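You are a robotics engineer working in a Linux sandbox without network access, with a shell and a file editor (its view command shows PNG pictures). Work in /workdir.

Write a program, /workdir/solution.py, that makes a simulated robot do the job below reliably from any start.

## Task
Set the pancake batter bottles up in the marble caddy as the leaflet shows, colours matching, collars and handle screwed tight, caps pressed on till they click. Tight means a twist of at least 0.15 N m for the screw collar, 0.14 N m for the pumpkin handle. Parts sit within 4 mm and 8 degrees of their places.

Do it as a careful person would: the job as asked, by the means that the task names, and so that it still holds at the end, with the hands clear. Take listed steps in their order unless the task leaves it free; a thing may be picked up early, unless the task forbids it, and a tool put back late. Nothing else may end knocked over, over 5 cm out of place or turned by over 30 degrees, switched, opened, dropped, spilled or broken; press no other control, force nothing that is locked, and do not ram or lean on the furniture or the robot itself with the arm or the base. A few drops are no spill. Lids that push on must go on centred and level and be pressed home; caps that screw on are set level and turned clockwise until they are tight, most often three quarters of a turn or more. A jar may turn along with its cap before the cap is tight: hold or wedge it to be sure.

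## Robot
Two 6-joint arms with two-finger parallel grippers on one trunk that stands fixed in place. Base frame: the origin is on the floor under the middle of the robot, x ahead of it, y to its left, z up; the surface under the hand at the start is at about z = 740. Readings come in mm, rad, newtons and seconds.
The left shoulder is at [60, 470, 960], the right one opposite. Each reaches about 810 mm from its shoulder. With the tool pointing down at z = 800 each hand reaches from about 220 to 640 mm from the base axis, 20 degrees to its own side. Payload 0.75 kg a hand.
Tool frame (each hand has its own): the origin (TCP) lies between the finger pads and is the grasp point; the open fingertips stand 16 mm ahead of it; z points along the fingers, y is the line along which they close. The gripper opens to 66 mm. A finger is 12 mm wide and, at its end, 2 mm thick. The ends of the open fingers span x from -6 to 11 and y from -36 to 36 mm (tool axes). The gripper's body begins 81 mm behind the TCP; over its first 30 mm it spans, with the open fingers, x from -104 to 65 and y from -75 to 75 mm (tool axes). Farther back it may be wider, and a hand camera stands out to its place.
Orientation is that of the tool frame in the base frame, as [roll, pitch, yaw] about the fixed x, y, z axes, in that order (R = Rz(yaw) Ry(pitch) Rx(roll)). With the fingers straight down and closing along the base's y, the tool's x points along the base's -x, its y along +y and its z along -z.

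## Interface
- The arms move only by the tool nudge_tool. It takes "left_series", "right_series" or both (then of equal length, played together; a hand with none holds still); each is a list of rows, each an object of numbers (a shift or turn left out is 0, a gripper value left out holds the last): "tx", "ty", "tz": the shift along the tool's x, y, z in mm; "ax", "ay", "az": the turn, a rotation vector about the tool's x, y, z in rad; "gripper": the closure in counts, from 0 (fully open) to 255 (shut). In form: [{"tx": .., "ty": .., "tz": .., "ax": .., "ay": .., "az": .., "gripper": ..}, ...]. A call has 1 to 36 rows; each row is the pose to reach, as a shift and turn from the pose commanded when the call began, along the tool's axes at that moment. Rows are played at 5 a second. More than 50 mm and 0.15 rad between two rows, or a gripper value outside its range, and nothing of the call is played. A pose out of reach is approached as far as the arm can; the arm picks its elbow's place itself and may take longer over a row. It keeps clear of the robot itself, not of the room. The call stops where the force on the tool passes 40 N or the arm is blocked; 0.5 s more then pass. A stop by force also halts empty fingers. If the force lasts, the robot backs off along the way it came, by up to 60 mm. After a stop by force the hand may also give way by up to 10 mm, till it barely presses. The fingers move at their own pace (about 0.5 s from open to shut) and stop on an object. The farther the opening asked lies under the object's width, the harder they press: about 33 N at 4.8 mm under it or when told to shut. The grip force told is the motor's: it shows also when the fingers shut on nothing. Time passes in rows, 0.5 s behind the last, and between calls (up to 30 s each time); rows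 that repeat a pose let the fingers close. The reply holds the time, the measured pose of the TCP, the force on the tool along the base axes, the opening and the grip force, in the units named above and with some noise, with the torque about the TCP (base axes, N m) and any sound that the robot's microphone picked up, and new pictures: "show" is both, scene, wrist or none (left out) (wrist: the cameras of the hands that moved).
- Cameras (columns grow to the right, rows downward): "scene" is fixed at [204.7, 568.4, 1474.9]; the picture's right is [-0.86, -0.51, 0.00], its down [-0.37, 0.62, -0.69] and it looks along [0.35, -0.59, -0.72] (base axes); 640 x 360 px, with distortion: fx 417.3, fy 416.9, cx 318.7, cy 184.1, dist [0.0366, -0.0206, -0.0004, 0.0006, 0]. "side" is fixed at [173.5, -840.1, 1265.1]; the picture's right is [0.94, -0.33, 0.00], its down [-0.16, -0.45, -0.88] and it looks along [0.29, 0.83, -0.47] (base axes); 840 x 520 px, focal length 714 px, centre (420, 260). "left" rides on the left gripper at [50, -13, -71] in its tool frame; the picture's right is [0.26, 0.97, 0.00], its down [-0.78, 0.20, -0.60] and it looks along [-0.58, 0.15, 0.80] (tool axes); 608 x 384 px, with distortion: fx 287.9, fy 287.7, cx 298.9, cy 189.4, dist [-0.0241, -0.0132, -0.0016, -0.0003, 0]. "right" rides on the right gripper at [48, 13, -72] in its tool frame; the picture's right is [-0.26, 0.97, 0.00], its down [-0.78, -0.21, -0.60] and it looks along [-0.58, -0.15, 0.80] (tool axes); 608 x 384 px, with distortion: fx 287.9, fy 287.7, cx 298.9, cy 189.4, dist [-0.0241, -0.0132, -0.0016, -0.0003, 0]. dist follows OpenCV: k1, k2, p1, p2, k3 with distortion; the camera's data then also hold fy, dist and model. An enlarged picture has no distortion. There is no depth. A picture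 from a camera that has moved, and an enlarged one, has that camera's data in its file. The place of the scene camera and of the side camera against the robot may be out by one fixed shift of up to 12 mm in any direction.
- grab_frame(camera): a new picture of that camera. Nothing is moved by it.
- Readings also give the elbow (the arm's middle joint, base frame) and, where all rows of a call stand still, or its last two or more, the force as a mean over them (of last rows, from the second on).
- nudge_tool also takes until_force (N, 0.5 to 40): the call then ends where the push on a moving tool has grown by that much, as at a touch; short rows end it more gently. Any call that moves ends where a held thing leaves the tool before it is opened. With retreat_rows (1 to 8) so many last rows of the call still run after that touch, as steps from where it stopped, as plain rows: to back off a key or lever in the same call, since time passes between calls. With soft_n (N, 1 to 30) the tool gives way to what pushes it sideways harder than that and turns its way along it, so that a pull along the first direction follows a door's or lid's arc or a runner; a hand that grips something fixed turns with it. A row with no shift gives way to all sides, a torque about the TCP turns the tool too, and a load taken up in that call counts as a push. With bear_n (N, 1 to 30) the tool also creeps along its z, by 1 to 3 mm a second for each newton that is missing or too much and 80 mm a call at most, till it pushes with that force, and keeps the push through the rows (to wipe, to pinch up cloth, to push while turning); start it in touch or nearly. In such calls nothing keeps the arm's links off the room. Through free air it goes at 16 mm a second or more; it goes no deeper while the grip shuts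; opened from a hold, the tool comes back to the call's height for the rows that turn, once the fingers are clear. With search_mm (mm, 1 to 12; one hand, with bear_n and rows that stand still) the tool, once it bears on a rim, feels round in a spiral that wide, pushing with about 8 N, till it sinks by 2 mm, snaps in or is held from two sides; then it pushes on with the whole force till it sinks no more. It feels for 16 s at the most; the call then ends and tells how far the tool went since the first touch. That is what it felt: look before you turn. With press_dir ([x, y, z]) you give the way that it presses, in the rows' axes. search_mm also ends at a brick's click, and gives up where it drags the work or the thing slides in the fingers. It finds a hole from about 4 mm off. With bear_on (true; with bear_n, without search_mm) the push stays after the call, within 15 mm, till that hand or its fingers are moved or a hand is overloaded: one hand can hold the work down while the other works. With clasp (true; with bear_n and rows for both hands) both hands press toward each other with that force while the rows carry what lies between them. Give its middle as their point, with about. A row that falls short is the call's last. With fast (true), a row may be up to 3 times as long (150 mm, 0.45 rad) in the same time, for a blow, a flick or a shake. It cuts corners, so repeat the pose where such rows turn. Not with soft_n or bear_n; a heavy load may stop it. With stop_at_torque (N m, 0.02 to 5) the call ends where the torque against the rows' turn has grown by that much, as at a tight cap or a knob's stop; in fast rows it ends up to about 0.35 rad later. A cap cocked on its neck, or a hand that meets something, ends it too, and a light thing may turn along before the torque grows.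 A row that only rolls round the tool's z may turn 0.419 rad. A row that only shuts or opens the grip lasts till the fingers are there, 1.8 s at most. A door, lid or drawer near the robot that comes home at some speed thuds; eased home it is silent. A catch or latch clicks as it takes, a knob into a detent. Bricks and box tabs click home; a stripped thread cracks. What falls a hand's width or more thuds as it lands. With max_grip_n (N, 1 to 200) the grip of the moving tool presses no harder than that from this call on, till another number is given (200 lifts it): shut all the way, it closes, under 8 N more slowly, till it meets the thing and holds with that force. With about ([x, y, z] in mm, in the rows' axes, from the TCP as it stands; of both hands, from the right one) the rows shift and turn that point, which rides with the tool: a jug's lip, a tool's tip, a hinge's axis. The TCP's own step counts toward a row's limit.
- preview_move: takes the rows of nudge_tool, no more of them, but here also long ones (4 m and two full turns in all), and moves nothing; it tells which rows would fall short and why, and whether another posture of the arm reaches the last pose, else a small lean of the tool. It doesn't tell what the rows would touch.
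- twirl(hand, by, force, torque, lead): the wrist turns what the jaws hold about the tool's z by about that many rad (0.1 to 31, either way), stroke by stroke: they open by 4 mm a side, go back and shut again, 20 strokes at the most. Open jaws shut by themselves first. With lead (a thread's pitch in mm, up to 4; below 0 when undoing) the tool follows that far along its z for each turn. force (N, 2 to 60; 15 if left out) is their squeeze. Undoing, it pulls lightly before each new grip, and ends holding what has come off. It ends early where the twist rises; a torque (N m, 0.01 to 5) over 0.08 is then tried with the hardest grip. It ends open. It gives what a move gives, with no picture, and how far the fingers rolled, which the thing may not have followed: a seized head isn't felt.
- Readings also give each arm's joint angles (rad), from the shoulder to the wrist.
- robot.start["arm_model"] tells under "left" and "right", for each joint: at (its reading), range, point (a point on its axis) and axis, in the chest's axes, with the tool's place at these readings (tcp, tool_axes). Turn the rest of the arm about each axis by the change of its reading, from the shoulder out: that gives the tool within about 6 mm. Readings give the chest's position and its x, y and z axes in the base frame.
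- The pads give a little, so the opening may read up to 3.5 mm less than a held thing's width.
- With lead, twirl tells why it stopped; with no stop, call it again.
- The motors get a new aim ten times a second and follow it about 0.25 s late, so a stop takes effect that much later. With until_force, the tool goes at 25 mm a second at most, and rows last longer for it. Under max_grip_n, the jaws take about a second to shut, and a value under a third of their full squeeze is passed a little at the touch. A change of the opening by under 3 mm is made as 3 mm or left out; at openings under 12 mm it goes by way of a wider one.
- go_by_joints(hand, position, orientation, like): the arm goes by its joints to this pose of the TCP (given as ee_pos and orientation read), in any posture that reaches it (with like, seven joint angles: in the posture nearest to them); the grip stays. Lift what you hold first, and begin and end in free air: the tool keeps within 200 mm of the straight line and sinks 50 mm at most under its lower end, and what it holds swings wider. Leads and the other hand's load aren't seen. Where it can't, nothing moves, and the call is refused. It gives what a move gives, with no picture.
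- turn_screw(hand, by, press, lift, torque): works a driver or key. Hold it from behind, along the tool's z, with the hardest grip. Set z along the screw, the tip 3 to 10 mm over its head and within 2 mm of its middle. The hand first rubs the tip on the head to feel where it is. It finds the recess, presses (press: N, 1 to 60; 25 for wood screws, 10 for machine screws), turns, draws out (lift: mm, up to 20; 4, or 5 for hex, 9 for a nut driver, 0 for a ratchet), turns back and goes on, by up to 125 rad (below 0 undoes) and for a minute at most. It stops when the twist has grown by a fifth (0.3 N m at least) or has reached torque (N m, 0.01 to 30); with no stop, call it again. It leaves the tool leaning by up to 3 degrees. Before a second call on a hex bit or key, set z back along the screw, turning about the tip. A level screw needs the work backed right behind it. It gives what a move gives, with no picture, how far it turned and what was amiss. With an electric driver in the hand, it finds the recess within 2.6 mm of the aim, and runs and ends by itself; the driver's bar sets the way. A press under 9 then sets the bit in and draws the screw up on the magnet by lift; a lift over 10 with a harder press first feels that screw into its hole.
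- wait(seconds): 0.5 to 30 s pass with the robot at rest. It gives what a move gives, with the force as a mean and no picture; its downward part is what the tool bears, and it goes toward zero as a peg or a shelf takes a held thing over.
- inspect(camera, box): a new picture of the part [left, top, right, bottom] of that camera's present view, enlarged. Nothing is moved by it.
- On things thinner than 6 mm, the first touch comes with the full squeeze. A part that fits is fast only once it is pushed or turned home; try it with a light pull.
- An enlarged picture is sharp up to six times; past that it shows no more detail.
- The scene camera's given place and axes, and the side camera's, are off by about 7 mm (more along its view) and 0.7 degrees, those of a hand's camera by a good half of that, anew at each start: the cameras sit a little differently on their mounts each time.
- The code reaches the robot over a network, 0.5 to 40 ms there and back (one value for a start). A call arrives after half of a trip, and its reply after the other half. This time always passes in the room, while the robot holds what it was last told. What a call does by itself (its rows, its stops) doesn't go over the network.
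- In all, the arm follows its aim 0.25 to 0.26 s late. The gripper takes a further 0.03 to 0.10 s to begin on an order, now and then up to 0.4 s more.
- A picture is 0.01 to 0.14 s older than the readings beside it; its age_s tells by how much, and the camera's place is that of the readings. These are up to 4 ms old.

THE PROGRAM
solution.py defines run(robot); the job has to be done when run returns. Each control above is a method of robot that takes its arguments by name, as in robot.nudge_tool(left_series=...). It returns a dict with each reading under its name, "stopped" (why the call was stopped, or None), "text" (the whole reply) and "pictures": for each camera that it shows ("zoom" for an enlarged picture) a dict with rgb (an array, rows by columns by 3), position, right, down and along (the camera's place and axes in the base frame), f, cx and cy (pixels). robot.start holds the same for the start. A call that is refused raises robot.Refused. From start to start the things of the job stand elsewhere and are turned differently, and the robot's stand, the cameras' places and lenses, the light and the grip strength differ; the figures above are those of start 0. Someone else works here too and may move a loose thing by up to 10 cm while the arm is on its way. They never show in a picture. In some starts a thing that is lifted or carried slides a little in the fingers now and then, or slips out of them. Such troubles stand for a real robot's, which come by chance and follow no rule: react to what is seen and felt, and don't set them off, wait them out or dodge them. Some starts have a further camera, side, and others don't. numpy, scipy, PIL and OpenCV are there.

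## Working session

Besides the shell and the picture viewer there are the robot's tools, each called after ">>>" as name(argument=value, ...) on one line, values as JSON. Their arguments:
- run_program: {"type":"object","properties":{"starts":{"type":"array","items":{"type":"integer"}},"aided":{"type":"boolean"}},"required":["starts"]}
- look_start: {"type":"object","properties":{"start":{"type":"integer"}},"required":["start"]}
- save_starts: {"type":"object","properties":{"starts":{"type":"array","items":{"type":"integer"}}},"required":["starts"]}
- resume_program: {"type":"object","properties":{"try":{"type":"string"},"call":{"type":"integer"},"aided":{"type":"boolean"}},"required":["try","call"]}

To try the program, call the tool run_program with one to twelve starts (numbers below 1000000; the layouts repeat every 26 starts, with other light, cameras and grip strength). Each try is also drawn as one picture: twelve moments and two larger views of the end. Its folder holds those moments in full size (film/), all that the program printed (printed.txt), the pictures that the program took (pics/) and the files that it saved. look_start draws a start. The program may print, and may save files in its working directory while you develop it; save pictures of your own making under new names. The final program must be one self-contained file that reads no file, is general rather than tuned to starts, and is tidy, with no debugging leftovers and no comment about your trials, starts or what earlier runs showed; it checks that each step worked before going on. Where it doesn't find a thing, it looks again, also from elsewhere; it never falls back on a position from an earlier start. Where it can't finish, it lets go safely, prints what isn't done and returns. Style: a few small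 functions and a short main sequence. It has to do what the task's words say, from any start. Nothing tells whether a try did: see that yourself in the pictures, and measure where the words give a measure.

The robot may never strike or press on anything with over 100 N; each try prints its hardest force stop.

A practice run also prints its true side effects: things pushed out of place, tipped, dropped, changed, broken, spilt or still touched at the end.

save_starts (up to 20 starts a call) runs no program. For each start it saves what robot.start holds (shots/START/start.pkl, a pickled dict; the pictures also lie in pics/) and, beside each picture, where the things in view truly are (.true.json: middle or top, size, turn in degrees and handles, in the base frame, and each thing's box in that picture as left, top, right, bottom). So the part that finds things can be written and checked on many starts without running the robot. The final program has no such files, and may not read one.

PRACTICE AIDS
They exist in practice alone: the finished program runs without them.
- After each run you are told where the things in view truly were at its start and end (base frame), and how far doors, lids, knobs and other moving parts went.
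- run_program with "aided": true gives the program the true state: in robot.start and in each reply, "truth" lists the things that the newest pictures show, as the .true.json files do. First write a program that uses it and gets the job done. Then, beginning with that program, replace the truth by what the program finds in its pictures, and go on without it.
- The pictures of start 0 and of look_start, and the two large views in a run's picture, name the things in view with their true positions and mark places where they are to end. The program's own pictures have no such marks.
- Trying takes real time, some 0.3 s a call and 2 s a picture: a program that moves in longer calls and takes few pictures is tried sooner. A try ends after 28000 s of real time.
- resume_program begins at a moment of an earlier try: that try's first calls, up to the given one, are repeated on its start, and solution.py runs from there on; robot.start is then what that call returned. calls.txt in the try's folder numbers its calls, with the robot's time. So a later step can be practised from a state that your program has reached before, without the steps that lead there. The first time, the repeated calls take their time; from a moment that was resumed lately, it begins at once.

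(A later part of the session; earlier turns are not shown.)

```bash
cd /workdir && cat src/80_steps.py
```

```text
# ---------------------------------------------------------------- taking and setting down

RELAY_SPOTS = [(x, y) for x in (340, 290, 390) for y in (50, -50, 0, 100, -100, 150, -150)]


def approach(cell, arm, thing, hold):
    """Looks at the thing from close by, and brings the open fingers round it."""
    cell.park(cell.other(arm))
    cell.go(arm, shift(z=30) @ thing.pose @ hold, OPEN)
    views = [cell.close_up(arm, thing.pivot - 10 * UP, 70)]
    known, score = thing.pose, fit(thing, views, resting_doubt(thing, 2.5, 0.5), cell.besides(thing))
    if score < LEAST_SCORE:
        thing.pose, thing.missed_at = known, known[:3, 3]
        raise Failed(f"the {thing} is not where it was")
    goal = thing.pose @ hold
    arm.move(shift(z=15) @ goal, thing.part.opening)
    arm.settle(shift(z=15) @ goal, 1.5, 4)
    arm.move(goal, mm=5)
    arm.settle(goal, 1.0, 1.5)


def holds(arm, thing):
    return -5 < arm.width - thing.part.width < 3


def lift(arm, rise):
    arm.move(arm.forward(raised(arm, arm.tool, arm.tool[2, 3] + rise) + arm.zero), mm=10)


def pick(cell, arm, thing, hold):
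    thing.failed_grasps.append(thing.pose @ hold)
    approach(cell, arm, thing, hold)
    arm.grip(0, 6)
    arm.grip(0)
    if not holds(arm, thing):
        raise Failed(f"the fingers missed the {thing}")
    thing.failed_grasps.clear()
    arm.held, arm.grasp, arm.clicked = thing, np.linalg.inv(arm.tool) @ thing.pose, False
    lift(arm, 25)


def let_go(arm, thing):
    """Opens the fingers and lifts them clear."""
    if arm.held:
        thing.pose, arm.held = arm.tool @ arm.grasp, None
    arm.grip(thing.part.opening)
    thing.part = PARTS[thing.kind]
    lift(arm, HOVER - 10)


def look_in_hand(cell, arm):
    """Finds how the held thing sits in the fingers."""
    thing = arm.held
    thing.pose = arm.tool @ arm.grasp
    views = [cell.close_up(arm, thing.pivot - 10 * UP, 70)]
    thing.pose = arm.tool @ arm.grasp
    if thing.kind == "handle":
        swing(thing, views, arm.tool[:3, 1], cell.besides(thing))
    fit(thing, views, (1.5, 1.5, 2.5, 0.03, 0.03, 0), cell.besides(thing))
    arm.grasp = np.linalg.inv(arm.tool) @ thing.pose


def set_down(cell, arm, pose):
    """Sets the held thing on the table."""
    thing = arm.held
    cell.go(arm, shift(z=25) @ pose @ np.linalg.inv(arm.grasp))
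    look_in_hand(cell, arm)
    goal = pose @ np.linalg.inv(arm.grasp)
    arm.settle(shift(z=10) @ goal, 2, 4)
    arm.move(shift(z=-4) @ goal, mm=3)
    let_go(arm, thing)
    thing.come_to_rest()


def end_pose(way, thing, place):
    """The thing's pose at the place, turned so that the hand comes from the side it should."""
    return place @ turn(2, way.end_heading - way.heading)


def free_poses(cell, thing, tilt):
    """Poses at this lean in which the thing can be put on the table, well clear of all else."""
    poses = np.array([pose for spot in RELAY_SPOTS for pose in resting_poses(thing, spot, [tilt], 45)])
    return poses[clearance(carry(poses, thing.points), cell.blocks(thing)) > 25]


def landings(thing):
    """The leans at which to set the thing down: righted by up to a quarter turn, or else as it is."""
    tilt = round(lean(thing.pose) / DEG)
    return max(thing.part.rests[0], tilt - 90), tilt


def relay(cell, thing, ends):
    """Moves the thing to a spot from which a hand can bring it to its place, or at least right it. Any grip will do for this."""
    grips = [thing.part, *(thing.part._replace(**change) for change in SPARE_GRIPS.get(thing.kind, ()))]
    grips = {grip: cell.eases(thing, grip, thing.pose) for grip in grips}
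    grip = max(grips, key=lambda grip: min(np.max(list(grips[grip].values())), grip.worth) - abs(grip.grip - 100) / 500)
    for tilt in landings(thing):
        found = []
        for pose in free_poses(cell, thing, tilt):
            there = cell.eases(thing, grip, pose)
            first = best_transfer(thing, grips[grip], there)
            if first.ease > -0.15:
                second = best_transfer(thing, cell.eases(thing, thing.part, pose), ends)
                righting = max(table[np.abs(SLANTS) < 1].max() for table in there.values())
                found.append((first.merit + (second.merit + 2 if second.ease > 0.15 else righting), first, pose))
        if found:
            _, way, pose = max(found, key=lambda each: each[0])
            thing.part = grip
            pick(cell, way.arm, thing, grasp(grip, way.heading, way.slant))
            return set_down(cell, way.arm, end_pose(way, thing, pose))
    raise Failed(f"no way to take up the {thing}")


def entry(cell, thing):
    """The shift from a thing's place to where it is carried first: over it, or for the handle beside a gap between the bottles."""
    gaps = [cell.caddy.pose[:2, :2] @ pocket * -2.3 for pocket in POCKETS.values()]
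    return shift(*min(gaps, key=lambda gap: gap[0]) * (thing.kind == "handle"), thing.part.over - thing.part.loose + 17)


def fetch(cell, thing, place):
    """Takes the thing and holds it near its place; gives the arm, and the place turned to suit it."""
    part = thing.part
    ends, entries = (cell.eases(thing, part, pose, 10) for pose in (place, entry(cell, thing) @ place))
    for arm in cell.arms:
        ends[arm] = np.minimum(ends[arm], entries[arm])
        if thing.kind == "handle":
            drooped, from_own_side = np.roll(ends[arm], 1, axis=0), -1.5 * arm.side * np.sin(spin(place) + HEADINGS)
            ends[arm] = np.minimum(ends[arm], drooped).clip(None, from_own_side)
    for _ in range(5):
        way = best_transfer(thing, cell.eases(thing, part, thing.pose), ends)
        if way.ease > 0.15:
            pick(cell, way.arm, thing, grasp(part, way.heading, way.slant))
            place = end_pose(way, thing, place)
            cell.go(way.arm, entry(cell, thing) @ place @ np.linalg.inv(way.arm.grasp))
            return way.arm, place
        relay(cell, thing, ends)
    raise Failed(f"no way to bring the {thing} to its place")


# ---------------------------------------------------------------- putting together

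# Twists in N m: the one that ends a stroke, and the one, as read with the wrist's own friction, that shows a tight thread.
SNUG, TIGHT = 0.15, 0.27
PITCH, MOST_TURNS = 2.0, 8


def eye_of(arm):
    return (arm.tool @ arm.eye)[:3, 3]


def lip_of(thing, place):
    """The point at which the thing meets what it is to stand on."""
    return place[:3, 3] + (thing.part.lip - thing.part.loose) * UP


def watch(cell, arm, thing, place, across):
    """Brings the other hand's camera to bear on the place, across the view from this arm's camera."""
    cell.watch(cell.other(arm), lip_of(thing, place) + 5 * UP, [thing, cell.caddy, *cell.stack(place)], eye_of(across))


def close_view(cell, arm, thing, place):
    """A close view of the thing over its place, tied to what it is to stand on."""
    base = [t for t in cell.stack(place) if t is not thing] or [t for t in (cell.caddy, *cell.seated()) if t is not thing]
    tall = np.ptp(thing.points[:, 2])
    span = 90 + 0.7 * tall * (tall > 50)
    view = cell.close_up(arm, lip_of(thing, place) + (span / 2 - 45) * UP, span)
    register(view, joined(*base), cell.besides(*base))
    return view


def measure(cell, arm, thing, place, doubt):
    """Fits the thing, over its place, to views from two sides; gives the error found in the arm's own place."""
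    views, drift = [close_view(cell, cell.other(arm), thing, place)], np.eye(4)
    if thing.kind == "handle":
        watch(cell, arm, thing, place, cell.other(arm))
        views.append(close_view(cell, cell.other(arm), thing, place))
    else:
        views.append(close_view(cell, arm, thing, place))
        drift = shift(*views[1].drift)
    if arm.held:
        thing.pose = drift @ arm.tool @ arm.grasp
        if thing.kind == "handle":
            swing(thing, views, arm.tool[:3, 1], cell.besides(thing))
    doubts = doubt * np.array([1, 1, 1.5, 0.02, 0.02, 0.02 * (thing.kind == "bottle")])
    if fit(thing, views, doubts, cell.besides(thing)) < LEAST_SCORE:
        raise Failed(f"the {thing} is not to be seen")
    return drift


def align(cell, arm, place, doubt):
    """The tool's pose that has the held thing at its place, by what the cameras see."""
    arm.held.pose = arm.tool @ arm.grasp
    drift = measure(cell, arm, arm.held, place, doubt)
    arm.grasp = np.linalg.inv(drift @ arm.tool) @ arm.held.pose
    return np.linalg.inv(drift) @ place @ np.linalg.inv(arm.grasp)


def lower(arm, step):
    arm.play(arm.aims([arm.q + share * step for share in np.minimum(np.arange(1, 9) / 6, 1)]))


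def dip(arm, goal, depth):
    """Lines the tip up by the wrist, then swings it by the shoulder alone through the goal and this much deeper."""
    arc = arm.slopes()[0][:, 1]
    for _ in range(6):
        across = (arm.miss(goal) - arc / arc[2] * arm.miss(goal)[2])[:2]
        if np.hypot(*across) > 0.5:
            arm.follow([arm.q + arm.shifted(across, WRIST)])
    lower(arm, np.eye(6)[1] * (arm.miss(goal)[2] - depth) / arc[2])


def stir(arm):
    """Leads the tip round a widening spiral and back, so that it finds its way on."""
    angles = np.arange(1, 33) * np.pi / 4
    radii = np.minimum(angles / 3, 20 * (angles[-1] - angles) / np.pi).clip(0, 6)
    arm.play([arm.aim + arm.shifted((r * np.cos(a), r * np.sin(a)), WRIST) for r, a in zip(radii, angles)])


def sink(arm, goal):
    """Lets the held bottle down to the floor of its pocket."""
    lower(arm, arm.shifted((0, 0, arm.miss(goal)[2]), [1, *WRIST]))
    if arm.miss(goal)[2] < -7:
        stir(arm)


def lead_in(cell, arm, place):
    """Sees how the handle hangs, and leads it in between the bottles; gives its place, turned to suit the arm."""
    thing, outside, turns = arm.held, entry(cell, arm.held), np.arange(-90, 91, 5) * DEG
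    watch(cell, arm, thing, outside @ place, arm)
    align(cell, arm, outside @ place, 2.5)
    cell.park(cell.other(arm))
    tools = place @ turn(2, turns) @ np.linalg.inv(arm.grasp)
    room = np.min([ease(arm, at @ tools, thing.part.opening, cell.blocks(thing), 35) for at in (outside, shift())], 0)
    best = np.argmax(np.minimum(room, 0.5) - 0.3 * np.abs(turns))
    if room[best] < 0:
        raise Failed(f"the {thing} has swung too far in the fingers")
    arm.move(outside @ tools[best])
    arm.move(shift(z=outside[2, 3]) @ tools[best], mm=10)
    return place @ turn(2, turns[best])


def seat(cell, arm, place):
    """Lowers the held thing into or onto its place."""
    thing, part = arm.held, arm.held.part
    at = lambda height: shift(z=height - part.loose) @ goal
    watch(cell, arm, thing, place, arm)
    goal = align(cell, arm, place, 2.5)
    arm.settle(at(part.over + 10), 2, 4)
    for attempt in range(15):
        arm.settle(at(part.lip + 6), 1.5)
        if thing.kind == "bottle" or attempt and thing.kind != "handle":
            watch(cell, arm, thing, place, cell.other(arm))
        goal = align(cell, arm, place, 1.0)
        arm.settle(at(part.lip + 6), 2.5, 2.5)
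        dip(arm, at(part.lip), 9 if thing.kind == "handle" else 11)
        if arm.miss(at(part.lip - 7))[2] < 0 and thing.kind != "handle":
            stir(arm)
        align(cell, arm, place, 1.5)
        off = (thing.pose - place)[:3, 3]
        if off[2] < part.lip - part.loose - 4.5 and np.hypot(*off[:2]) < 4:
            if thing.kind == "bottle":
                sink(arm, at(part.loose - 2))
            return
    arm.move(at(part.over + 15))
    raise Failed(f"the {thing} does not go on")


def press(arm):
    """Pushes the held cap down, ever harder, till it clicks; takes a new grip if it slides in the fingers."""
    q, tool = arm.q, arm.tool
    for _ in range(3):
        for force in np.arange(8, 40, 3):
            if arm.clicked or arm.force[2] > 26:
                break
            aim = q - arm.sag(q) + arm.strain(q, force) + np.sign(arm.strain(q, 1)) * arm.slack(q) * [0, 1, 1, 0, 0, 0]
            arm.play([*np.linspace(arm.aim, aim, 3 if force > 8 else 5)[1:], aim, aim])
        arm.relax()
        if arm.clicked:
            return
        arm.grip(arm.held.part.opening)
        arm.settle(tool, 1.0, 1.0)
        arm.grip(0)
    print(f"Not done: the {arm.held} was not heard to click.")


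class Wrench:
    """A hand set round a collar or the handle, which it can turn clockwise by strokes as wide as reach."""

    def __init__(self, cell, thing):
        midway = shift(z=(thing.part.home - thing.seat[2, 3]) / 2) @ thing.pose
        self.arm, slant, heading, self.reach = best_stroke(thing.part, midway, cell.eases(thing, thing.part, midway, 35))
        self.thing, self.hold = thing, grasp(thing.part, heading, slant)
        approach(cell, self.arm, thing, self.hold)
        self.foot = shift(*thing.pivot[:2], thing.pose[2, 3] - thing.seat[2, 3]) @ turn(2, spin(thing.pose))

    @property
    def angle(self):
        return -spin(np.linalg.inv(self.foot) @ self.arm.tool @ np.linalg.inv(self.hold))

    def tool(self, angle):
        return self.foot @ shift(z=self.thing.seat[2, 3]) @ turn(2, -angle) @ self.hold

    def arc(self, start, end):
        angles = np.linspace(start, end, int(abs(end - start) / 0.12) + 2)[1:]
        return self.arm.slowly(self.arm.through(self.tool(angles)))

    def stroke(self, start, end, **guard):
        """Grips and turns, and tells whether the guard stopped it."""
        path = self.arc(start, end)
        stopped = self.arm.play([self.arm.aim] + self.arm.aims(path + path[-1:] * 2), 0, **guard)
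        if not holds(self.arm, self.thing):
            raise Failed(f"the fingers lost the {self.thing}")
        return stopped

    def back(self):
        self.arm.follow(self.arc(self.angle, 0), self.thing.part.width + 9)

    def tighten(self):
        """Turns on by small steps, and tells whether the twist grew enough."""
        for angle in np.arange(0, min(self.reach, 24 * DEG), 3 * DEG):
            self.stroke(angle, angle + 3 * DEG)
            if self.arm.torque[2] > TIGHT:
                return True
        self.back()
        return False


def screw(cell, thing):
    """Turns the thing till it stops a stroke and then stands a twist well over the one asked for; gives the arm."""
    wrench = Wrench(cell, thing)
    for _ in range(int(MOST_TURNS * 2 * np.pi / wrench.reach)):
        stopped = wrench.stroke(0, wrench.reach, stop_at_torque=SNUG)
        thing.seat[2, 3] = max(thing.seat[2, 3] - max(wrench.angle, 0) / (2 * np.pi) * PITCH, thing.part.home)
        wrench.back()
        if stopped and wrench.tighten():
            print(f"The {thing} is tight at {wrench.arm.torque[2]:.2f} N m.")
            let_go(wrench.arm, thing)
            return wrench.arm
    raise Failed(f"the {thing} does not get tight")


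def check(cell, arm, thing, place, height):
    """Makes sure by the cameras that the thing sits at its place, at this height."""
    thing.pose = wanted = shift(z=height - thing.part.loose) @ place
    measure(cell, arm, thing, place, 1.5)
    middle = shift(z=np.ptp(thing.points[:, 2]) / 2)
    off = np.linalg.inv(wanted @ middle) @ thing.pose @ middle
    if np.hypot(*off[:2, 3]) > 4 or abs(off[2, 3]) > 2.5 or lean(off) > 6 * DEG:
        raise Failed(f"the {thing} does not sit right")
    thing.pose = wanted
    cell.park(cell.other(arm))
```

```bash
cd /workdir; cmp solution.py tmp/sol_035.py
```

```text
(no output)
```

>>> run_program(starts=[1026,1027,1029,1031,1032,1033,1034,1035,1036,1037,1038,1039])

```text
start 1026: the program ran to its end; ended at 1972 s after 996 calls; force stops 0; side effects: none; picture: runs/036_start1026/film.png
truly, at the start (base frame, mm): batter bottle middle [344.0, 112.0, 795.0], turned 96.0 degrees; piping nozzle middle [625.0, -210.0, 759.0], turned -69.0 degrees; batter bottle middle [516.0, 366.0, 795.0], turned -62.0 degrees; piping nozzle middle [600.0, -264.0, 759.0], turned 23.0 degrees; batter bottle middle [405.0, 252.0, 795.0], turned -132.0 degrees; piping nozzle middle [534.0, -221.0, 759.0], turned 7.0 degrees; screw collar middle [617.0, -353.0, 750.0], turned 35.0 degrees; nozzle cap middle [621.0, -118.0, 751.0], turned 95.0 degrees; screw collar middle [424.0, -150.0, 750.0], turned -92.0 degrees; nozzle cap middle [367.0, -251.0, 751.0], turned 107.0 degrees; screw collar middle [447.0, -267.0, 750.0], turned -171.0 degrees; nozzle cap middle [400.0, -90.0, 751.0], turned 53.0 degrees; pumpkin handle middle [558.0, 199.0, 755.0], turned -127.0 degrees; marble caddy middle [540.0, 40.0, 765.0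], turned -90.0 degrees
truly, at the end (base frame, mm): batter bottle middle [511.0, 90.0, 803.0], turned 180.0 degrees; piping nozzle middle [512.0, -10.0, 869.0], turned -52.0 degrees; batter bottle middle [511.0, -10.0, 803.0], turned -180.0 degrees; piping nozzle middle [598.0, 40.0, 869.0], turned 20.0 degrees; batter bottle middle [598.0, 40.0, 803.0], turned -91.0 degrees; piping nozzle middle [511.0, 90.0, 869.0], turned 41.0 degrees; screw collar middle [511.0, 90.0, 846.0], turned -126.0 degrees; nozzle cap middle [511.0, 90.0, 887.0], turned 129.0 degrees; screw collar middle [511.0, -10.0, 846.0], turned 69.0 degrees; nozzle cap middle [512.0, -10.0, 887.0], turned 62.0 degrees; screw collar middle [598.0, 40.0, 846.0], turned -79.0 degrees; nozzle cap middle [598.0, 40.0, 887.0], turned 72.0 degrees; pumpkin handle middle [540.0, 40.0, 864.0], turned -82.0 degrees; sugar pumpkin middle [430.0, 490.0, 769.0], turned -90.0 degrees; fence biscuit middle [430.0, 572.0, 771.0], turned -90.0 degrees; bat biscuit middle [485.0, 580.0, 781.0], turned -90.0 degrees
The orange collar is tight at 0.33 N m.
The green collar is tight at 0.35 N m.
The purple collar is tight at 0.33 N m.
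Trouble: the left arm was stopped: stopped in row 4 (left hand): the held thing left the tool; the commanded pose is now the measured one.
The handle is tight at 0.29 N m.

start 1027: the program ran to its end; ended at 2404 s after 1131 calls; force stops 0; side effects: none; picture: runs/036_start1027/film.png
truly, at the start (base frame, mm): batter bottle middle [360.0, 158.0, 795.0], turned 126.0 degrees; piping nozzle middle [607.0, -123.0, 759.0], turned -44.0 degrees; batter bottle middle [508.0, 414.0, 795.0], turned -38.0 degrees; piping nozzle middle [644.0, -235.0, 759.0], turned -151.0 degrees; batter bottle middle [404.0, 365.0, 795.0], turned -32.0 degrees; piping nozzle middle [626.0, -286.0, 759.0], turned 124.0 degrees; screw collar middle [338.0, -85.0, 750.0], turned 10.0 degrees; nozzle cap middle [525.0, -281.0, 751.0], turned -14.0 degrees; screw collar middle [438.0, -113.0, 750.0], turned 71.0 degrees; nozzle cap middle [461.0, -197.0, 751.0], turned -93.0 degrees; screw collar middle [704.0, -205.0, 750.0], turned -121.0 degrees; nozzle cap middle [657.0, -54.0, 751.0], turned -8.0 degrees; pumpkin handle middle [615.0, 289.0, 755.0], turned -63.0 degrees; marble caddy middle [540.0, 90.0, 765.0], turned -90.0 degrees
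truly, at the end (base frame, mm): batter bottle middle [511.0, 140.0, 803.0], turned 89.0 degrees; piping nozzle middle [511.0, 40.0, 869.0], turned -27.0 degrees; batter bottle middle [511.0, 40.0, 803.0], turned -2.0 degrees; piping nozzle middle [598.0, 90.0, 869.0], turned 34.0 degrees; batter bottle middle [598.0, 90.0, 803.0], turned -1.0 degrees; piping nozzle middle [511.0, 140.0, 869.0], turned 91.0 degrees; screw collar middle [511.0, 140.0, 846.0], turned -147.0 degrees; nozzle cap middle [511.0, 140.0, 887.0], turned -64.0 degrees; screw collar middle [511.0, 40.0, 846.0], turned -36.0 degrees; nozzle cap middle [511.0, 40.0, 887.0], turned -38.0 degrees; screw collar middle [598.0, 90.0, 846.0], turned -86.0 degrees; nozzle cap middle [598.0, 90.0, 887.0], turned -17.0 degrees; pumpkin handle middle [540.0, 90.0, 864.0], turned -18.0 degrees; sugar pumpkin middle [430.0, 540.0, 769.0], turned -90.0 degrees; fence biscuit middle [430.0, 622.0, 771.0], turned -90.0 degrees; bat biscuit middle [485.0, 630.0, 781.0], turned -90.0 degrees
Trouble: the right arm was stopped: stopped in row 11 (right hand): the held thing left the tool; the commanded pose is now the measured one.
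Trouble: the left arm was stopped: stopped in row 22 (left hand): the held thing left the tool; the commanded pose is now the measured one.
The orange collar is tight at 0.28 N m.
The green collar is tight at 0.31 N m.
The purple collar is tight at 0.38 N m.
The handle is tight at 0.30 N m.

start 1029: the program ran to its end; ended at 2077 s after 1046 calls; force stops 0; side effects: none; picture: runs/036_start1029/film.png
truly, at the start (base frame, mm): batter bottle middle [726.0, 286.0, 795.0], turned 52.0 degrees; piping nozzle middle [345.0, -335.0, 759.0], turned 73.0 degrees; batter bottle middle [484.0, 110.0, 795.0], turned 2.0 degrees; piping nozzle middle [474.0, -267.0, 759.0], turned 169.0 degrees; batter bottle middle [376.0, -99.0, 795.0], turned 79.0 degrees; piping nozzle middle [497.0, -375.0, 759.0], turned 105.0 degrees; screw collar middle [327.0, -234.0, 750.0], turned 117.0 degrees; nozzle cap middle [359.0, -484.0, 751.0], turned 104.0 degrees; screw collar middle [417.0, -321.0, 750.0], turned -83.0 degrees; nozzle cap middle [406.0, -173.0, 751.0], turned -29.0 degrees; screw collar middle [716.0, -347.0, 750.0], turned 83.0 degrees; nozzle cap middle [432.0, -450.0, 751.0], turned 87.0 degrees; pumpkin handle middle [427.0, 192.0, 755.0], turned -98.0 degrees; sugar pumpkin middle [430.0, 340.0, 769.0], turned -90.0 degrees; marble caddy middle [540.0, -110.0, 765.0], turned -90.0 degrees; fence biscuit middle [430.0, 422.0, 771.0], turned -90.0 degrees
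truly, at the end (base frame, mm): batter bottle middle [511.0, -60.0, 803.0], turned 0.0 degrees; piping nozzle middle [511.0, -59.0, 869.0], turned 167.0 degrees; batter bottle middle [511.0, -160.0, 803.0], turned -91.0 degrees; piping nozzle middle [510.0, -160.0, 869.0], turned 154.0 degrees; batter bottle middle [598.0, -110.0, 803.0], turned -2.0 degrees; piping nozzle middle [598.0, -110.0, 869.0], turned 30.0 degrees; screw collar middle [511.0, -60.0, 846.0], turned -160.0 degrees; nozzle cap middle [511.0, -59.0, 887.0], turned 157.0 degrees; screw collar middle [511.0, -160.0, 846.0], turned -47.0 degrees; nozzle cap middle [510.0, -160.0, 887.0], turned 5.0 degrees; screw collar middle [598.0, -110.0, 846.0], turned -87.0 degrees; nozzle cap middle [598.0, -110.0, 887.0], turned 6.0 degrees; pumpkin handle middle [540.0, -110.0, 864.0], turned 164.0 degrees; fence biscuit middle [430.0, 422.0, 771.0], turned -90.0 degrees; sugar pumpkin middle [430.0, 340.0, 769.0], turned -90.0 degrees; bat biscuit middle [485.0, 430.0, 781.0], turned -90.0 degrees
Trouble: the nozzle is not where it was.
The orange collar is tight at 0.29 N m.
Trouble: the right arm was stopped: stopped in row 14 (right hand): the held thing left the tool; the commanded pose is now the measured one.
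The green collar is tight at 0.31 N m.
The purple collar is tight at 0.35 N m.
Trouble: the right arm was stopped: stopped in row 15 (right hand): the held thing left the tool; the commanded pose is now the measured one.
The handle is tight at 0.34 N m.

start 1031: the program ran to its end; ended at 2129 s after 1005 calls; force stops 0; side effects: none; picture: runs/036_start1031/film.png
truly, at the start (base frame, mm): batter bottle middle [610.0, 367.0, 795.0], turned -101.0 degrees; piping nozzle middle [469.0, -250.0, 759.0], turned 174.0 degrees; batter bottle middle [356.0, 116.0, 795.0], turned -147.0 degrees; piping nozzle middle [347.0, -91.0, 759.0], turned -99.0 degrees; batter bottle middle [574.0, 255.0, 795.0], turned 35.0 degrees; piping nozzle middle [376.0, -225.0, 759.0], turned 106.0 degrees; screw collar middle [726.0, -336.0, 750.0], turned -43.0 degrees; nozzle cap middle [436.0, -151.0, 751.0], turned -26.0 degrees; screw collar middle [563.0, -283.0, 750.0], turned 72.0 degrees; nozzle cap middle [607.0, -204.0, 751.0], turned 4.0 degrees; screw collar middle [423.0, -400.0, 750.0], turned 135.0 degrees; nozzle cap middle [527.0, -190.0, 751.0], turned 124.0 degrees; pumpkin handle middle [423.0, 273.0, 755.0], turned -79.0 degrees; marble caddy middle [540.0, -10.0, 765.0], turned -90.0 degrees; sugar pumpkin middle [430.0, 440.0, 769.0], turned -90.0 degrees
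truly, at the end (base frame, mm): batter bottle middle [511.0, 40.0, 803.0], turned 178.0 degrees; piping nozzle middle [598.0, -10.0, 869.0], turned -167.0 degrees; batter bottle middle [511.0, -60.0, 803.0], turned 178.0 degrees; piping nozzle middle [511.0, -60.0, 869.0], turned -61.0 degrees; batter bottle middle [598.0, -10.0, 803.0], turned 88.0 degrees; piping nozzle middle [511.0, 40.0, 869.0], turned -169.0 degrees; screw collar middle [511.0, 40.0, 846.0], turned -179.0 degrees; nozzle cap middle [511.0, 40.0, 887.0], turned 26.0 degrees; screw collar middle [511.0, -60.0, 846.0], turned -46.0 degrees; nozzle cap middle [511.0, -60.0, 887.0], turned 21.0 degrees; screw collar middle [598.0, -10.0, 846.0], turned -78.0 degrees; nozzle cap middle [598.0, -10.0, 887.0], turned 145.0 degrees; pumpkin handle middle [540.0, -10.0, 864.0], turned 44.0 degrees; sugar pumpkin middle [430.0, 440.0, 769.0], turned -90.0 degrees; fence biscuit middle [430.0, 522.0, 771.0], turned -90.0 degrees; bat biscuit middle [485.0, 530.0, 781.0], turned -90.0 degrees
The orange collar is tight at 0.30 N m.
The green collar is tight at 0.31 N m.
The purple collar is tight at 0.40 N m.
The handle is tight at 0.59 N m.

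start 1032: the program ran to its end; ended at 2400 s after 1200 calls; force stops 0; side effects: none; picture: runs/036_start1032/film.png
truly, at the start (base frame, mm): batter bottle middle [487.0, 147.0, 795.0], turned 165.0 degrees; piping nozzle middle [647.0, -342.0, 759.0], turned -95.0 degrees; batter bottle middle [785.0, 235.0, 795.0], turned 30.0 degrees; piping nozzle middle [385.0, -58.0, 759.0], turned 117.0 degrees; batter bottle middle [740.0, 341.0, 795.0], turned -159.0 degrees; piping nozzle middle [573.0, -173.0, 759.0], turned 152.0 degrees; screw collar middle [452.0, -272.0, 750.0], turned 36.0 degrees; nozzle cap middle [442.0, -195.0, 751.0], turned -151.0 degrees; screw collar middle [277.0, -48.0, 750.0], turned -16.0 degrees; nozzle cap middle [518.0, -170.0, 751.0], turned 118.0 degrees; screw collar middle [522.0, -300.0, 750.0], turned 80.0 degrees; nozzle cap middle [628.0, -154.0, 751.0], turned 90.0 degrees; pumpkin handle middle [418.0, 278.0, 766.0], turned -47.0 degrees; marble caddy middle [540.0, -10.0, 765.0], turned -90.0 degrees; sugar pumpkin middle [312.0, 367.0, 769.0], turned -97.0 degrees; leaflet middle [757.0, -21.0, 873.0], turned -90.0 degrees
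truly, at the end (base frame, mm): batter bottle middle [511.0, 40.0, 803.0], turned 180.0 degrees; piping nozzle middle [510.0, -60.0, 869.0], turned -73.0 degrees; batter bottle middle [510.0, -60.0, 803.0], turned -90.0 degrees; piping nozzle middle [598.0, -10.0, 869.0], turned 22.0 degrees; batter bottle middle [598.0, -10.0, 803.0], turned 178.0 degrees; piping nozzle middle [512.0, 41.0, 869.0], turned 125.0 degrees; screw collar middle [511.0, 40.0, 846.0], turned -147.0 degrees; nozzle cap middle [512.0, 41.0, 887.0], turned -92.0 degrees; screw collar middle [510.0, -60.0, 846.0], turned 108.0 degrees; nozzle cap middle [510.0, -60.0, 887.0], turned 132.0 degrees; screw collar middle [598.0, -10.0, 846.0], turned -103.0 degrees; nozzle cap middle [598.0, -10.0, 887.0], turned 80.0 degrees; pumpkin handle middle [540.0, -10.0, 864.0], turned -6.0 degrees; sugar pumpkin middle [312.0, 367.0, 769.0], turned -97.0 degrees; bat biscuit middle [377.0, 450.0, 781.0], turned -97.0 degrees; roof biscuit middle [432.0, 443.0, 792.0], turned -97.0 degrees
The orange collar is tight at 0.29 N m.
The green collar is tight at 0.33 N m.
Trouble: the fingers lost the purple collar.
The purple collar is tight at 0.45 N m.
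The handle is tight at 0.28 N m.

start 1033: the program ran to its end; ended at 2379 s after 1143 calls; force stops 0; side effects: none; picture: runs/036_start1033/film.png
truly, at the start (base frame, mm): batter bottle middle [336.0, 34.0, 795.0], turned 163.0 degrees; piping nozzle middle [458.0, -142.0, 759.0], turned -96.0 degrees; batter bottle middle [433.0, 147.0, 795.0], turned -51.0 degrees; piping nozzle middle [608.0, -225.0, 759.0], turned 170.0 degrees; batter bottle middle [618.0, 158.0, 795.0], turned -118.0 degrees; piping nozzle middle [530.0, -183.0, 759.0], turned 7.0 degrees; screw collar middle [374.0, -100.0, 750.0], turned 31.0 degrees; nozzle cap middle [549.0, -387.0, 751.0], turned -23.0 degrees; screw collar middle [623.0, -344.0, 750.0], turned -64.0 degrees; nozzle cap middle [611.0, -186.0, 751.0], turned 173.0 degrees; screw collar middle [442.0, -323.0, 750.0], turned 149.0 degrees; nozzle cap middle [370.0, -189.0, 751.0], turned 59.0 degrees; pumpkin handle middle [397.0, 294.0, 755.0], turned -89.0 degrees; marble caddy middle [540.0, -10.0, 765.0], turned -90.0 degrees; sugar pumpkin middle [430.0, 440.0, 769.0], turned -90.0 degrees; handle rest middle [650.0, 290.0, 760.0], turned -90.0 degrees
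truly, at the end (base frame, mm): batter bottle middle [511.0, 40.0, 803.0], turned 89.0 degrees; piping nozzle middle [598.0, -11.0, 869.0], turned -75.0 degrees; batter bottle middle [511.0, -60.0, 803.0], turned 0.0 degrees; piping nozzle middle [511.0, -60.0, 869.0], turned 149.0 degrees; batter bottle middle [598.0, -10.0, 803.0], turned -90.0 degrees; piping nozzle middle [511.0, 40.0, 869.0], turned -28.0 degrees; screw collar middle [511.0, 40.0, 846.0], turned -87.0 degrees; nozzle cap middle [511.0, 40.0, 887.0], turned -21.0 degrees; screw collar middle [511.0, -60.0, 846.0], turned 164.0 degrees; nozzle cap middle [511.0, -60.0, 887.0], turned -172.0 degrees; screw collar middle [598.0, -10.0, 846.0], turned -61.0 degrees; nozzle cap middle [598.0, -11.0, 887.0], turned -1.0 degrees; pumpkin handle middle [540.0, -10.0, 864.0], turned 44.0 degrees; sugar pumpkin middle [430.0, 440.0, 769.0], turned -90.0 degrees; fence biscuit middle [430.0, 522.0, 771.0], turned -90.0 degrees; bat biscuit middle [485.0, 530.0, 781.0], turned -90.0 degrees
The orange collar is tight at 0.36 N m.
The green collar is tight at 0.38 N m.
The purple collar is tight at 0.33 N m.
The handle is tight at 0.29 N m.

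start 1034: the program ran to its end; ended at 2168 s after 1044 calls; force stops 0; side effects: none; picture: runs/036_start1034/film.png
truly, at the start (base frame, mm): batter bottle middle [432.0, 194.0, 795.0], turned -77.0 degrees; piping nozzle middle [382.0, 57.0, 759.0], turned -3.0 degrees; batter bottle middle [464.0, 297.0, 795.0], turned -120.0 degrees; piping nozzle middle [414.0, -338.0, 759.0], turned 33.0 degrees; batter bottle middle [530.0, 148.0, 795.0], turned 53.0 degrees; piping nozzle middle [472.0, -385.0, 759.0], turned -144.0 degrees; screw collar middle [329.0, -117.0, 750.0], turned 18.0 degrees; nozzle cap middle [527.0, -304.0, 751.0], turned 1.0 degrees; screw collar middle [630.0, -315.0, 750.0], turned 176.0 degrees; nozzle cap middle [488.0, -220.0, 751.0], turned -40.0 degrees; screw collar middle [593.0, -234.0, 750.0], turned 38.0 degrees; nozzle cap middle [331.0, -248.0, 751.0], turned -74.0 degrees; pumpkin handle middle [685.0, 225.0, 755.0], turned 129.0 degrees; marble caddy middle [540.0, -10.0, 765.0], turned -90.0 degrees; sugar pumpkin middle [430.0, 440.0, 769.0], turned -90.0 degrees; handle rest middle [650.0, 290.0, 760.0], turned -90.0 degrees
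truly, at the end (base frame, mm): batter bottle middle [511.0, 39.0, 803.0], turned 0.0 degrees; piping nozzle middle [511.0, 40.0, 869.0], turned -42.0 degrees; batter bottle middle [511.0, -60.0, 803.0], turned 179.0 degrees; piping nozzle middle [510.0, -60.0, 869.0], turned -42.0 degrees; batter bottle middle [598.0, -11.0, 803.0], turned 90.0 degrees; piping nozzle middle [598.0, -10.0, 869.0], turned -162.0 degrees; screw collar middle [511.0, 39.0, 846.0], turned -81.0 degrees; nozzle cap middle [511.0, 40.0, 887.0], turned -10.0 degrees; screw collar middle [511.0, -60.0, 846.0], turned 52.0 degrees; nozzle cap middle [510.0, -60.0, 887.0], turned 5.0 degrees; screw collar middle [598.0, -11.0, 846.0], turned -117.0 degrees; nozzle cap middle [598.0, -10.0, 887.0], turned -140.0 degrees; pumpkin handle middle [540.0, -10.0, 864.0], turned -7.0 degrees; sugar pumpkin middle [430.0, 440.0, 769.0], turned -90.0 degrees; fence biscuit middle [430.0, 522.0, 771.0], turned -90.0 degrees; bat biscuit middle [485.0, 530.0, 781.0], turned -90.0 degrees
The orange collar is tight at 0.32 N m.
The green collar is tight at 0.30 N m.
The purple collar is tight at 0.28 N m.
The handle is tight at 0.28 N m.

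start 1035: the program ran to its end; ended at 1805 s after 934 calls; force stops 0; side effects: none; picture: runs/036_start1035/film.png
truly, at the start (base frame, mm): batter bottle middle [394.0, 174.0, 795.0], turned -20.0 degrees; piping nozzle middle [447.0, -117.0, 759.0], turned 33.0 degrees; batter bottle middle [509.0, 284.0, 795.0], turned 11.0 degrees; piping nozzle middle [359.0, -24.0, 759.0], turned 18.0 degrees; batter bottle middle [630.0, 257.0, 795.0], turned -97.0 degrees; piping nozzle middle [512.0, -148.0, 759.0], turned -33.0 degrees; screw collar middle [489.0, -296.0, 750.0], turned 106.0 degrees; nozzle cap middle [545.0, -197.0, 751.0], turned -68.0 degrees; screw collar middle [383.0, -153.0, 750.0], turned 16.0 degrees; nozzle cap middle [603.0, -181.0, 751.0], turned -61.0 degrees; screw collar middle [425.0, -345.0, 750.0], turned 21.0 degrees; nozzle cap middle [641.0, -141.0, 751.0], turned -8.0 degrees; pumpkin handle middle [344.0, 346.0, 755.0], turned 114.0 degrees; marble caddy middle [540.0, 40.0, 765.0], turned -90.0 degrees; handle rest middle [650.0, 340.0, 760.0], turned -90.0 degrees; sugar pumpkin middle [430.0, 490.0, 769.0], turned -90.0 degrees
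truly, at the end (base frame, mm): batter bottle middle [511.0, 89.0, 803.0], turned -90.0 degrees; piping nozzle middle [599.0, 40.0, 869.0], turned 77.0 degrees; batter bottle middle [511.0, -10.0, 803.0], turned -90.0 degrees; piping nozzle middle [512.0, 89.0, 869.0], turned 38.0 degrees; batter bottle middle [598.0, 40.0, 803.0], turned -91.0 degrees; piping nozzle middle [511.0, -10.0, 869.0], turned 11.0 degrees; screw collar middle [511.0, 89.0, 846.0], turned -117.0 degrees; nozzle cap middle [512.0, 89.0, 887.0], turned -29.0 degrees; screw collar middle [511.0, -10.0, 846.0], turned 165.0 degrees; nozzle cap middle [511.0, -10.0, 887.0], turned -35.0 degrees; screw collar middle [598.0, 40.0, 846.0], turned -162.0 degrees; nozzle cap middle [599.0, 40.0, 887.0], turned 58.0 degrees; pumpkin handle middle [540.0, 40.0, 864.0], turned -55.0 degrees; sugar pumpkin middle [430.0, 490.0, 769.0], turned -90.0 degrees; fence biscuit middle [430.0, 572.0, 771.0], turned -90.0 degrees; bat biscuit middle [485.0, 580.0, 781.0], turned -90.0 degrees
The orange collar is tight at 0.34 N m.
The green collar is tight at 0.29 N m.
The purple collar is tight at 0.31 N m.
The handle is tight at 0.29 N m.

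start 1036: the program ran to its end; ended at 1807 s after 927 calls; force stops 0; side effects: none; picture: runs/036_start1036/film.png
truly, at the start (base frame, mm): batter bottle middle [419.0, 309.0, 795.0], turned -102.0 degrees; piping nozzle middle [417.0, -244.0, 759.0], turned -163.0 degrees; batter bottle middle [478.0, 241.0, 795.0], turned -75.0 degrees; piping nozzle middle [562.0, -119.0, 759.0], turned 60.0 degrees; batter bottle middle [600.0, 307.0, 795.0], turned 79.0 degrees; piping nozzle middle [487.0, -245.0, 759.0], turned 163.0 degrees; screw collar middle [399.0, 206.0, 750.0], turned 92.0 degrees; nozzle cap middle [649.0, -189.0, 751.0], turned 26.0 degrees; screw collar middle [385.0, 110.0, 750.0], turned 60.0 degrees; nozzle cap middle [419.0, -110.0, 751.0], turned 11.0 degrees; screw collar middle [362.0, -68.0, 750.0], turned -90.0 degrees; nozzle cap middle [538.0, -253.0, 751.0], turned -117.0 degrees; pumpkin handle middle [741.0, 330.0, 755.0], turned -47.0 degrees; marble caddy middle [540.0, 90.0, 765.0], turned -90.0 degrees; sugar pumpkin middle [430.0, 540.0, 769.0], turned -90.0 degrees; handle rest middle [650.0, 390.0, 760.0], turned -90.0 degrees
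truly, at the end (base frame, mm): batter bottle middle [511.0, 140.0, 803.0], turned 179.0 degrees; piping nozzle middle [511.0, 140.0, 869.0], turned 151.0 degrees; batter bottle middle [511.0, 40.0, 803.0], turned 180.0 degrees; piping nozzle middle [598.0, 90.0, 869.0], turned -164.0 degrees; batter bottle middle [598.0, 90.0, 803.0], turned 90.0 degrees; piping nozzle middle [511.0, 41.0, 869.0], turned 142.0 degrees; screw collar middle [511.0, 140.0, 846.0], turned -133.0 degrees; nozzle cap middle [511.0, 140.0, 887.0], turned 79.0 degrees; screw collar middle [511.0, 40.0, 846.0], turned -153.0 degrees; nozzle cap middle [511.0, 41.0, 887.0], turned 64.0 degrees; screw collar middle [598.0, 90.0, 846.0], turned 138.0 degrees; nozzle cap middle [598.0, 90.0, 887.0], turned -105.0 degrees; pumpkin handle middle [540.0, 90.0, 864.0], turned -10.0 degrees; sugar pumpkin middle [430.0, 540.0, 769.0], turned -90.0 degrees; fence biscuit middle [430.0, 622.0, 771.0], turned -90.0 degrees; bat biscuit middle [485.0, 630.0, 781.0], turned -90.0 degrees
The orange collar is tight at 0.29 N m.
The green collar is tight at 0.34 N m.
The purple collar is tight at 0.35 N m.
The handle is tight at 0.57 N m.

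start 1037: the program ran to its end; ended at 2155 s after 1013 calls; force stops 0; side effects: none; picture: runs/036_start1037/film.png
truly, at the start (base frame, mm): batter bottle middle [397.0, 197.0, 795.0], turned -123.0 degrees; piping nozzle middle [598.0, -274.0, 759.0], turned -32.0 degrees; batter bottle middle [499.0, 312.0, 795.0], turned -1.0 degrees; piping nozzle middle [427.0, -327.0, 759.0], turned -53.0 degrees; batter bottle middle [472.0, 175.0, 795.0], turned -8.0 degrees; piping nozzle middle [417.0, -243.0, 759.0], turned 51.0 degrees; screw collar middle [539.0, -189.0, 750.0], turned -13.0 degrees; nozzle cap middle [689.0, -368.0, 751.0], turned -176.0 degrees; screw collar middle [525.0, -353.0, 750.0], turned -17.0 degrees; nozzle cap middle [748.0, -327.0, 751.0], turned 68.0 degrees; screw collar middle [653.0, -183.0, 750.0], turned -159.0 degrees; nozzle cap middle [369.0, -220.0, 751.0], turned -177.0 degrees; pumpkin handle middle [592.0, 155.0, 755.0], turned -163.0 degrees; marble caddy middle [540.0, -10.0, 765.0], turned -90.0 degrees
truly, at the end (base frame, mm): batter bottle middle [511.0, 40.0, 803.0], turned 179.0 degrees; piping nozzle middle [598.0, -10.0, 869.0], turned 20.0 degrees; batter bottle middle [510.0, -60.0, 803.0], turned -91.0 degrees; piping nozzle middle [512.0, 40.0, 869.0], turned -90.0 degrees; batter bottle middle [598.0, -11.0, 803.0], turned 89.0 degrees; piping nozzle middle [510.0, -59.0, 869.0], turned -53.0 degrees; screw collar middle [511.0, 40.0, 846.0], turned 139.0 degrees; nozzle cap middle [512.0, 40.0, 887.0], turned -155.0 degrees; screw collar middle [510.0, -60.0, 846.0], turned -87.0 degrees; nozzle cap middle [510.0, -59.0, 887.0], turned 119.0 degrees; screw collar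 middle [598.0, -11.0, 846.0], turned 14.0 degrees; nozzle cap middle [598.0, -10.0, 887.0], turned 67.0 degrees; pumpkin handle middle [540.0, -10.0, 864.0], turned 87.0 degrees; sugar pumpkin middle [430.0, 440.0, 769.0], turned -90.0 degrees; fence biscuit middle [430.0, 522.0, 771.0], turned -90.0 degrees; bat biscuit middle [485.0, 530.0, 781.0], turned -90.0 degrees
Trouble: the orange collar is not where it was.
The orange collar is tight at 0.31 N m.
The green collar is tight at 0.28 N m.
The purple collar is tight at 0.30 N m.
The handle is tight at 0.54 N m.

start 1038: the program ran to its end; ended at 1876 s after 935 calls; force stops 0; side effects: none; picture: runs/036_start1038/film.png
truly, at the start (base frame, mm): batter bottle middle [393.0, 93.0, 795.0], turned 86.0 degrees; piping nozzle middle [647.0, -68.0, 759.0], turned -106.0 degrees; batter bottle middle [474.0, 319.0, 795.0], turned -39.0 degrees; piping nozzle middle [395.0, -272.0, 759.0], turned -95.0 degrees; batter bottle middle [503.0, 419.0, 795.0], turned 19.0 degrees; piping nozzle middle [449.0, -74.0, 759.0], turned 91.0 degrees; screw collar middle [340.0, -4.0, 750.0], turned 123.0 degrees; nozzle cap middle [429.0, -145.0, 751.0], turned 38.0 degrees; screw collar middle [588.0, -167.0, 750.0], turned 171.0 degrees; nozzle cap middle [515.0, -299.0, 751.0], turned 47.0 degrees; screw collar middle [446.0, -202.0, 750.0], turned 174.0 degrees; nozzle cap middle [284.0, 18.0, 751.0], turned 18.0 degrees; pumpkin handle middle [787.0, 344.0, 755.0], turned -153.0 degrees; marble caddy middle [540.0, 90.0, 765.0], turned -90.0 degrees
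truly, at the end (base frame, mm): batter bottle middle [510.0, 140.0, 803.0], turned 180.0 degrees; piping nozzle middle [510.0, 40.0, 869.0], turned -127.0 degrees; batter bottle middle [510.0, 40.0, 803.0], turned 0.0 degrees; piping nozzle middle [510.0, 140.0, 869.0], turned -146.0 degrees; batter bottle middle [598.0, 90.0, 803.0], turned -90.0 degrees; piping nozzle middle [598.0, 91.0, 869.0], turned 82.0 degrees; screw collar middle [510.0, 140.0, 846.0], turned -25.0 degrees; nozzle cap middle [510.0, 140.0, 887.0], turned 90.0 degrees; screw collar middle [510.0, 40.0, 846.0], turned 64.0 degrees; nozzle cap middle [510.0, 40.0, 887.0], turned 36.0 degrees; screw collar middle [598.0, 90.0, 846.0], turned 6.0 degrees; nozzle cap middle [598.0, 91.0, 887.0], turned 143.0 degrees; pumpkin handle middle [540.0, 90.0, 864.0], turned 18.0 degrees; sugar pumpkin middle [430.0, 540.0, 769.0], turned -90.0 degrees; fence biscuit middle [430.0, 622.0, 771.0], turned -90.0 degrees; bat biscuit middle [485.0, 630.0, 781.0], turned -90.0 degrees
The orange collar is tight at 0.40 N m.
The green collar is tight at 0.34 N m.
The purple collar is tight at 0.31 N m.
The handle is tight at 0.28 N m.

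start 1039: the program ran to its end; ended at 2769 s after 1289 calls; force stops 0; side effects: none; picture: runs/036_start1039/film.png
truly, at the start (base frame, mm): batter bottle middle [464.0, 155.0, 795.0], turned -16.0 degrees; piping nozzle middle [416.0, -268.0, 759.0], turned -15.0 degrees; batter bottle middle [572.0, 224.0, 795.0], turned 13.0 degrees; piping nozzle middle [634.0, -243.0, 759.0], turned -79.0 degrees; batter bottle middle [387.0, 325.0, 795.0], turned -26.0 degrees; piping nozzle middle [473.0, -200.0, 759.0], turned -10.0 degrees; screw collar middle [387.0, 36.0, 750.0], turned -39.0 degrees; nozzle cap middle [639.0, -138.0, 751.0], turned -39.0 degrees; screw collar middle [464.0, -424.0, 750.0], turned 9.0 degrees; nozzle cap middle [558.0, -184.0, 751.0], turned 18.0 degrees; screw collar middle [351.0, -92.0, 750.0], turned 104.0 degrees; nozzle cap middle [554.0, -246.0, 751.0], turned -108.0 degrees; pumpkin handle middle [310.0, 134.0, 755.0], turned 77.0 degrees; marble caddy middle [540.0, -10.0, 765.0], turned -90.0 degrees
truly, at the end (base frame, mm): batter bottle middle [511.0, 40.0, 803.0], turned 0.0 degrees; piping nozzle middle [511.0, 40.0, 869.0], turned 139.0 degrees; batter bottle middle [511.0, -60.0, 803.0], turned -91.0 degrees; piping nozzle middle [511.0, -60.0, 869.0], turned -75.0 degrees; batter bottle middle [598.0, -11.0, 803.0], turned 0.0 degrees; piping nozzle middle [598.0, -10.0, 869.0], turned 46.0 degrees; screw collar middle [511.0, 40.0, 846.0], turned 118.0 degrees; nozzle cap middle [511.0, 40.0, 887.0], turned -39.0 degrees; screw collar middle [511.0, -60.0, 846.0], turned -48.0 degrees; nozzle cap middle [511.0, -60.0, 887.0], turned 49.0 degrees; screw collar middle [598.0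, -11.0, 846.0], turned -175.0 degrees; nozzle cap middle [598.0, -10.0, 887.0], turned 150.0 degrees; pumpkin handle middle [540.0, -10.0, 864.0], turned 54.0 degrees; sugar pumpkin middle [430.0, 440.0, 769.0], turned -90.0 degrees; fence biscuit middle [430.0, 522.0, 771.0], turned -90.0 degrees; bat biscuit middle [485.0, 530.0, 781.0], turned -90.0 degrees
Trouble: the right arm was stopped: stopped in row 5 (right hand): the held thing left the tool; the commanded pose is now the measured one.
Trouble: the right arm was stopped: stopped in row 14 (right hand): the held thing left the tool; the commanded pose is now the measured one.
Trouble: the right arm was stopped: stopped in row 7 (right hand): the held thing left the tool; the commanded pose is now the measured one.
The orange collar is tight at 0.31 N m.
The green collar is tight at 0.35 N m.
The purple collar is tight at 0.29 N m.
Trouble: the right arm was stopped: stopped in row 5 (right hand): the held thing left the tool; the commanded pose is now the measured one.
Trouble: the right arm was stopped: stopped in row 36 (right hand): the held thing left the tool; the commanded pose is now the measured one.
Trouble: the left arm was stopped: stopped in row 4 (left hand): the held thing left the tool; the commanded pose is now the measured one.
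The handle is tight at 0.31 N m.
```

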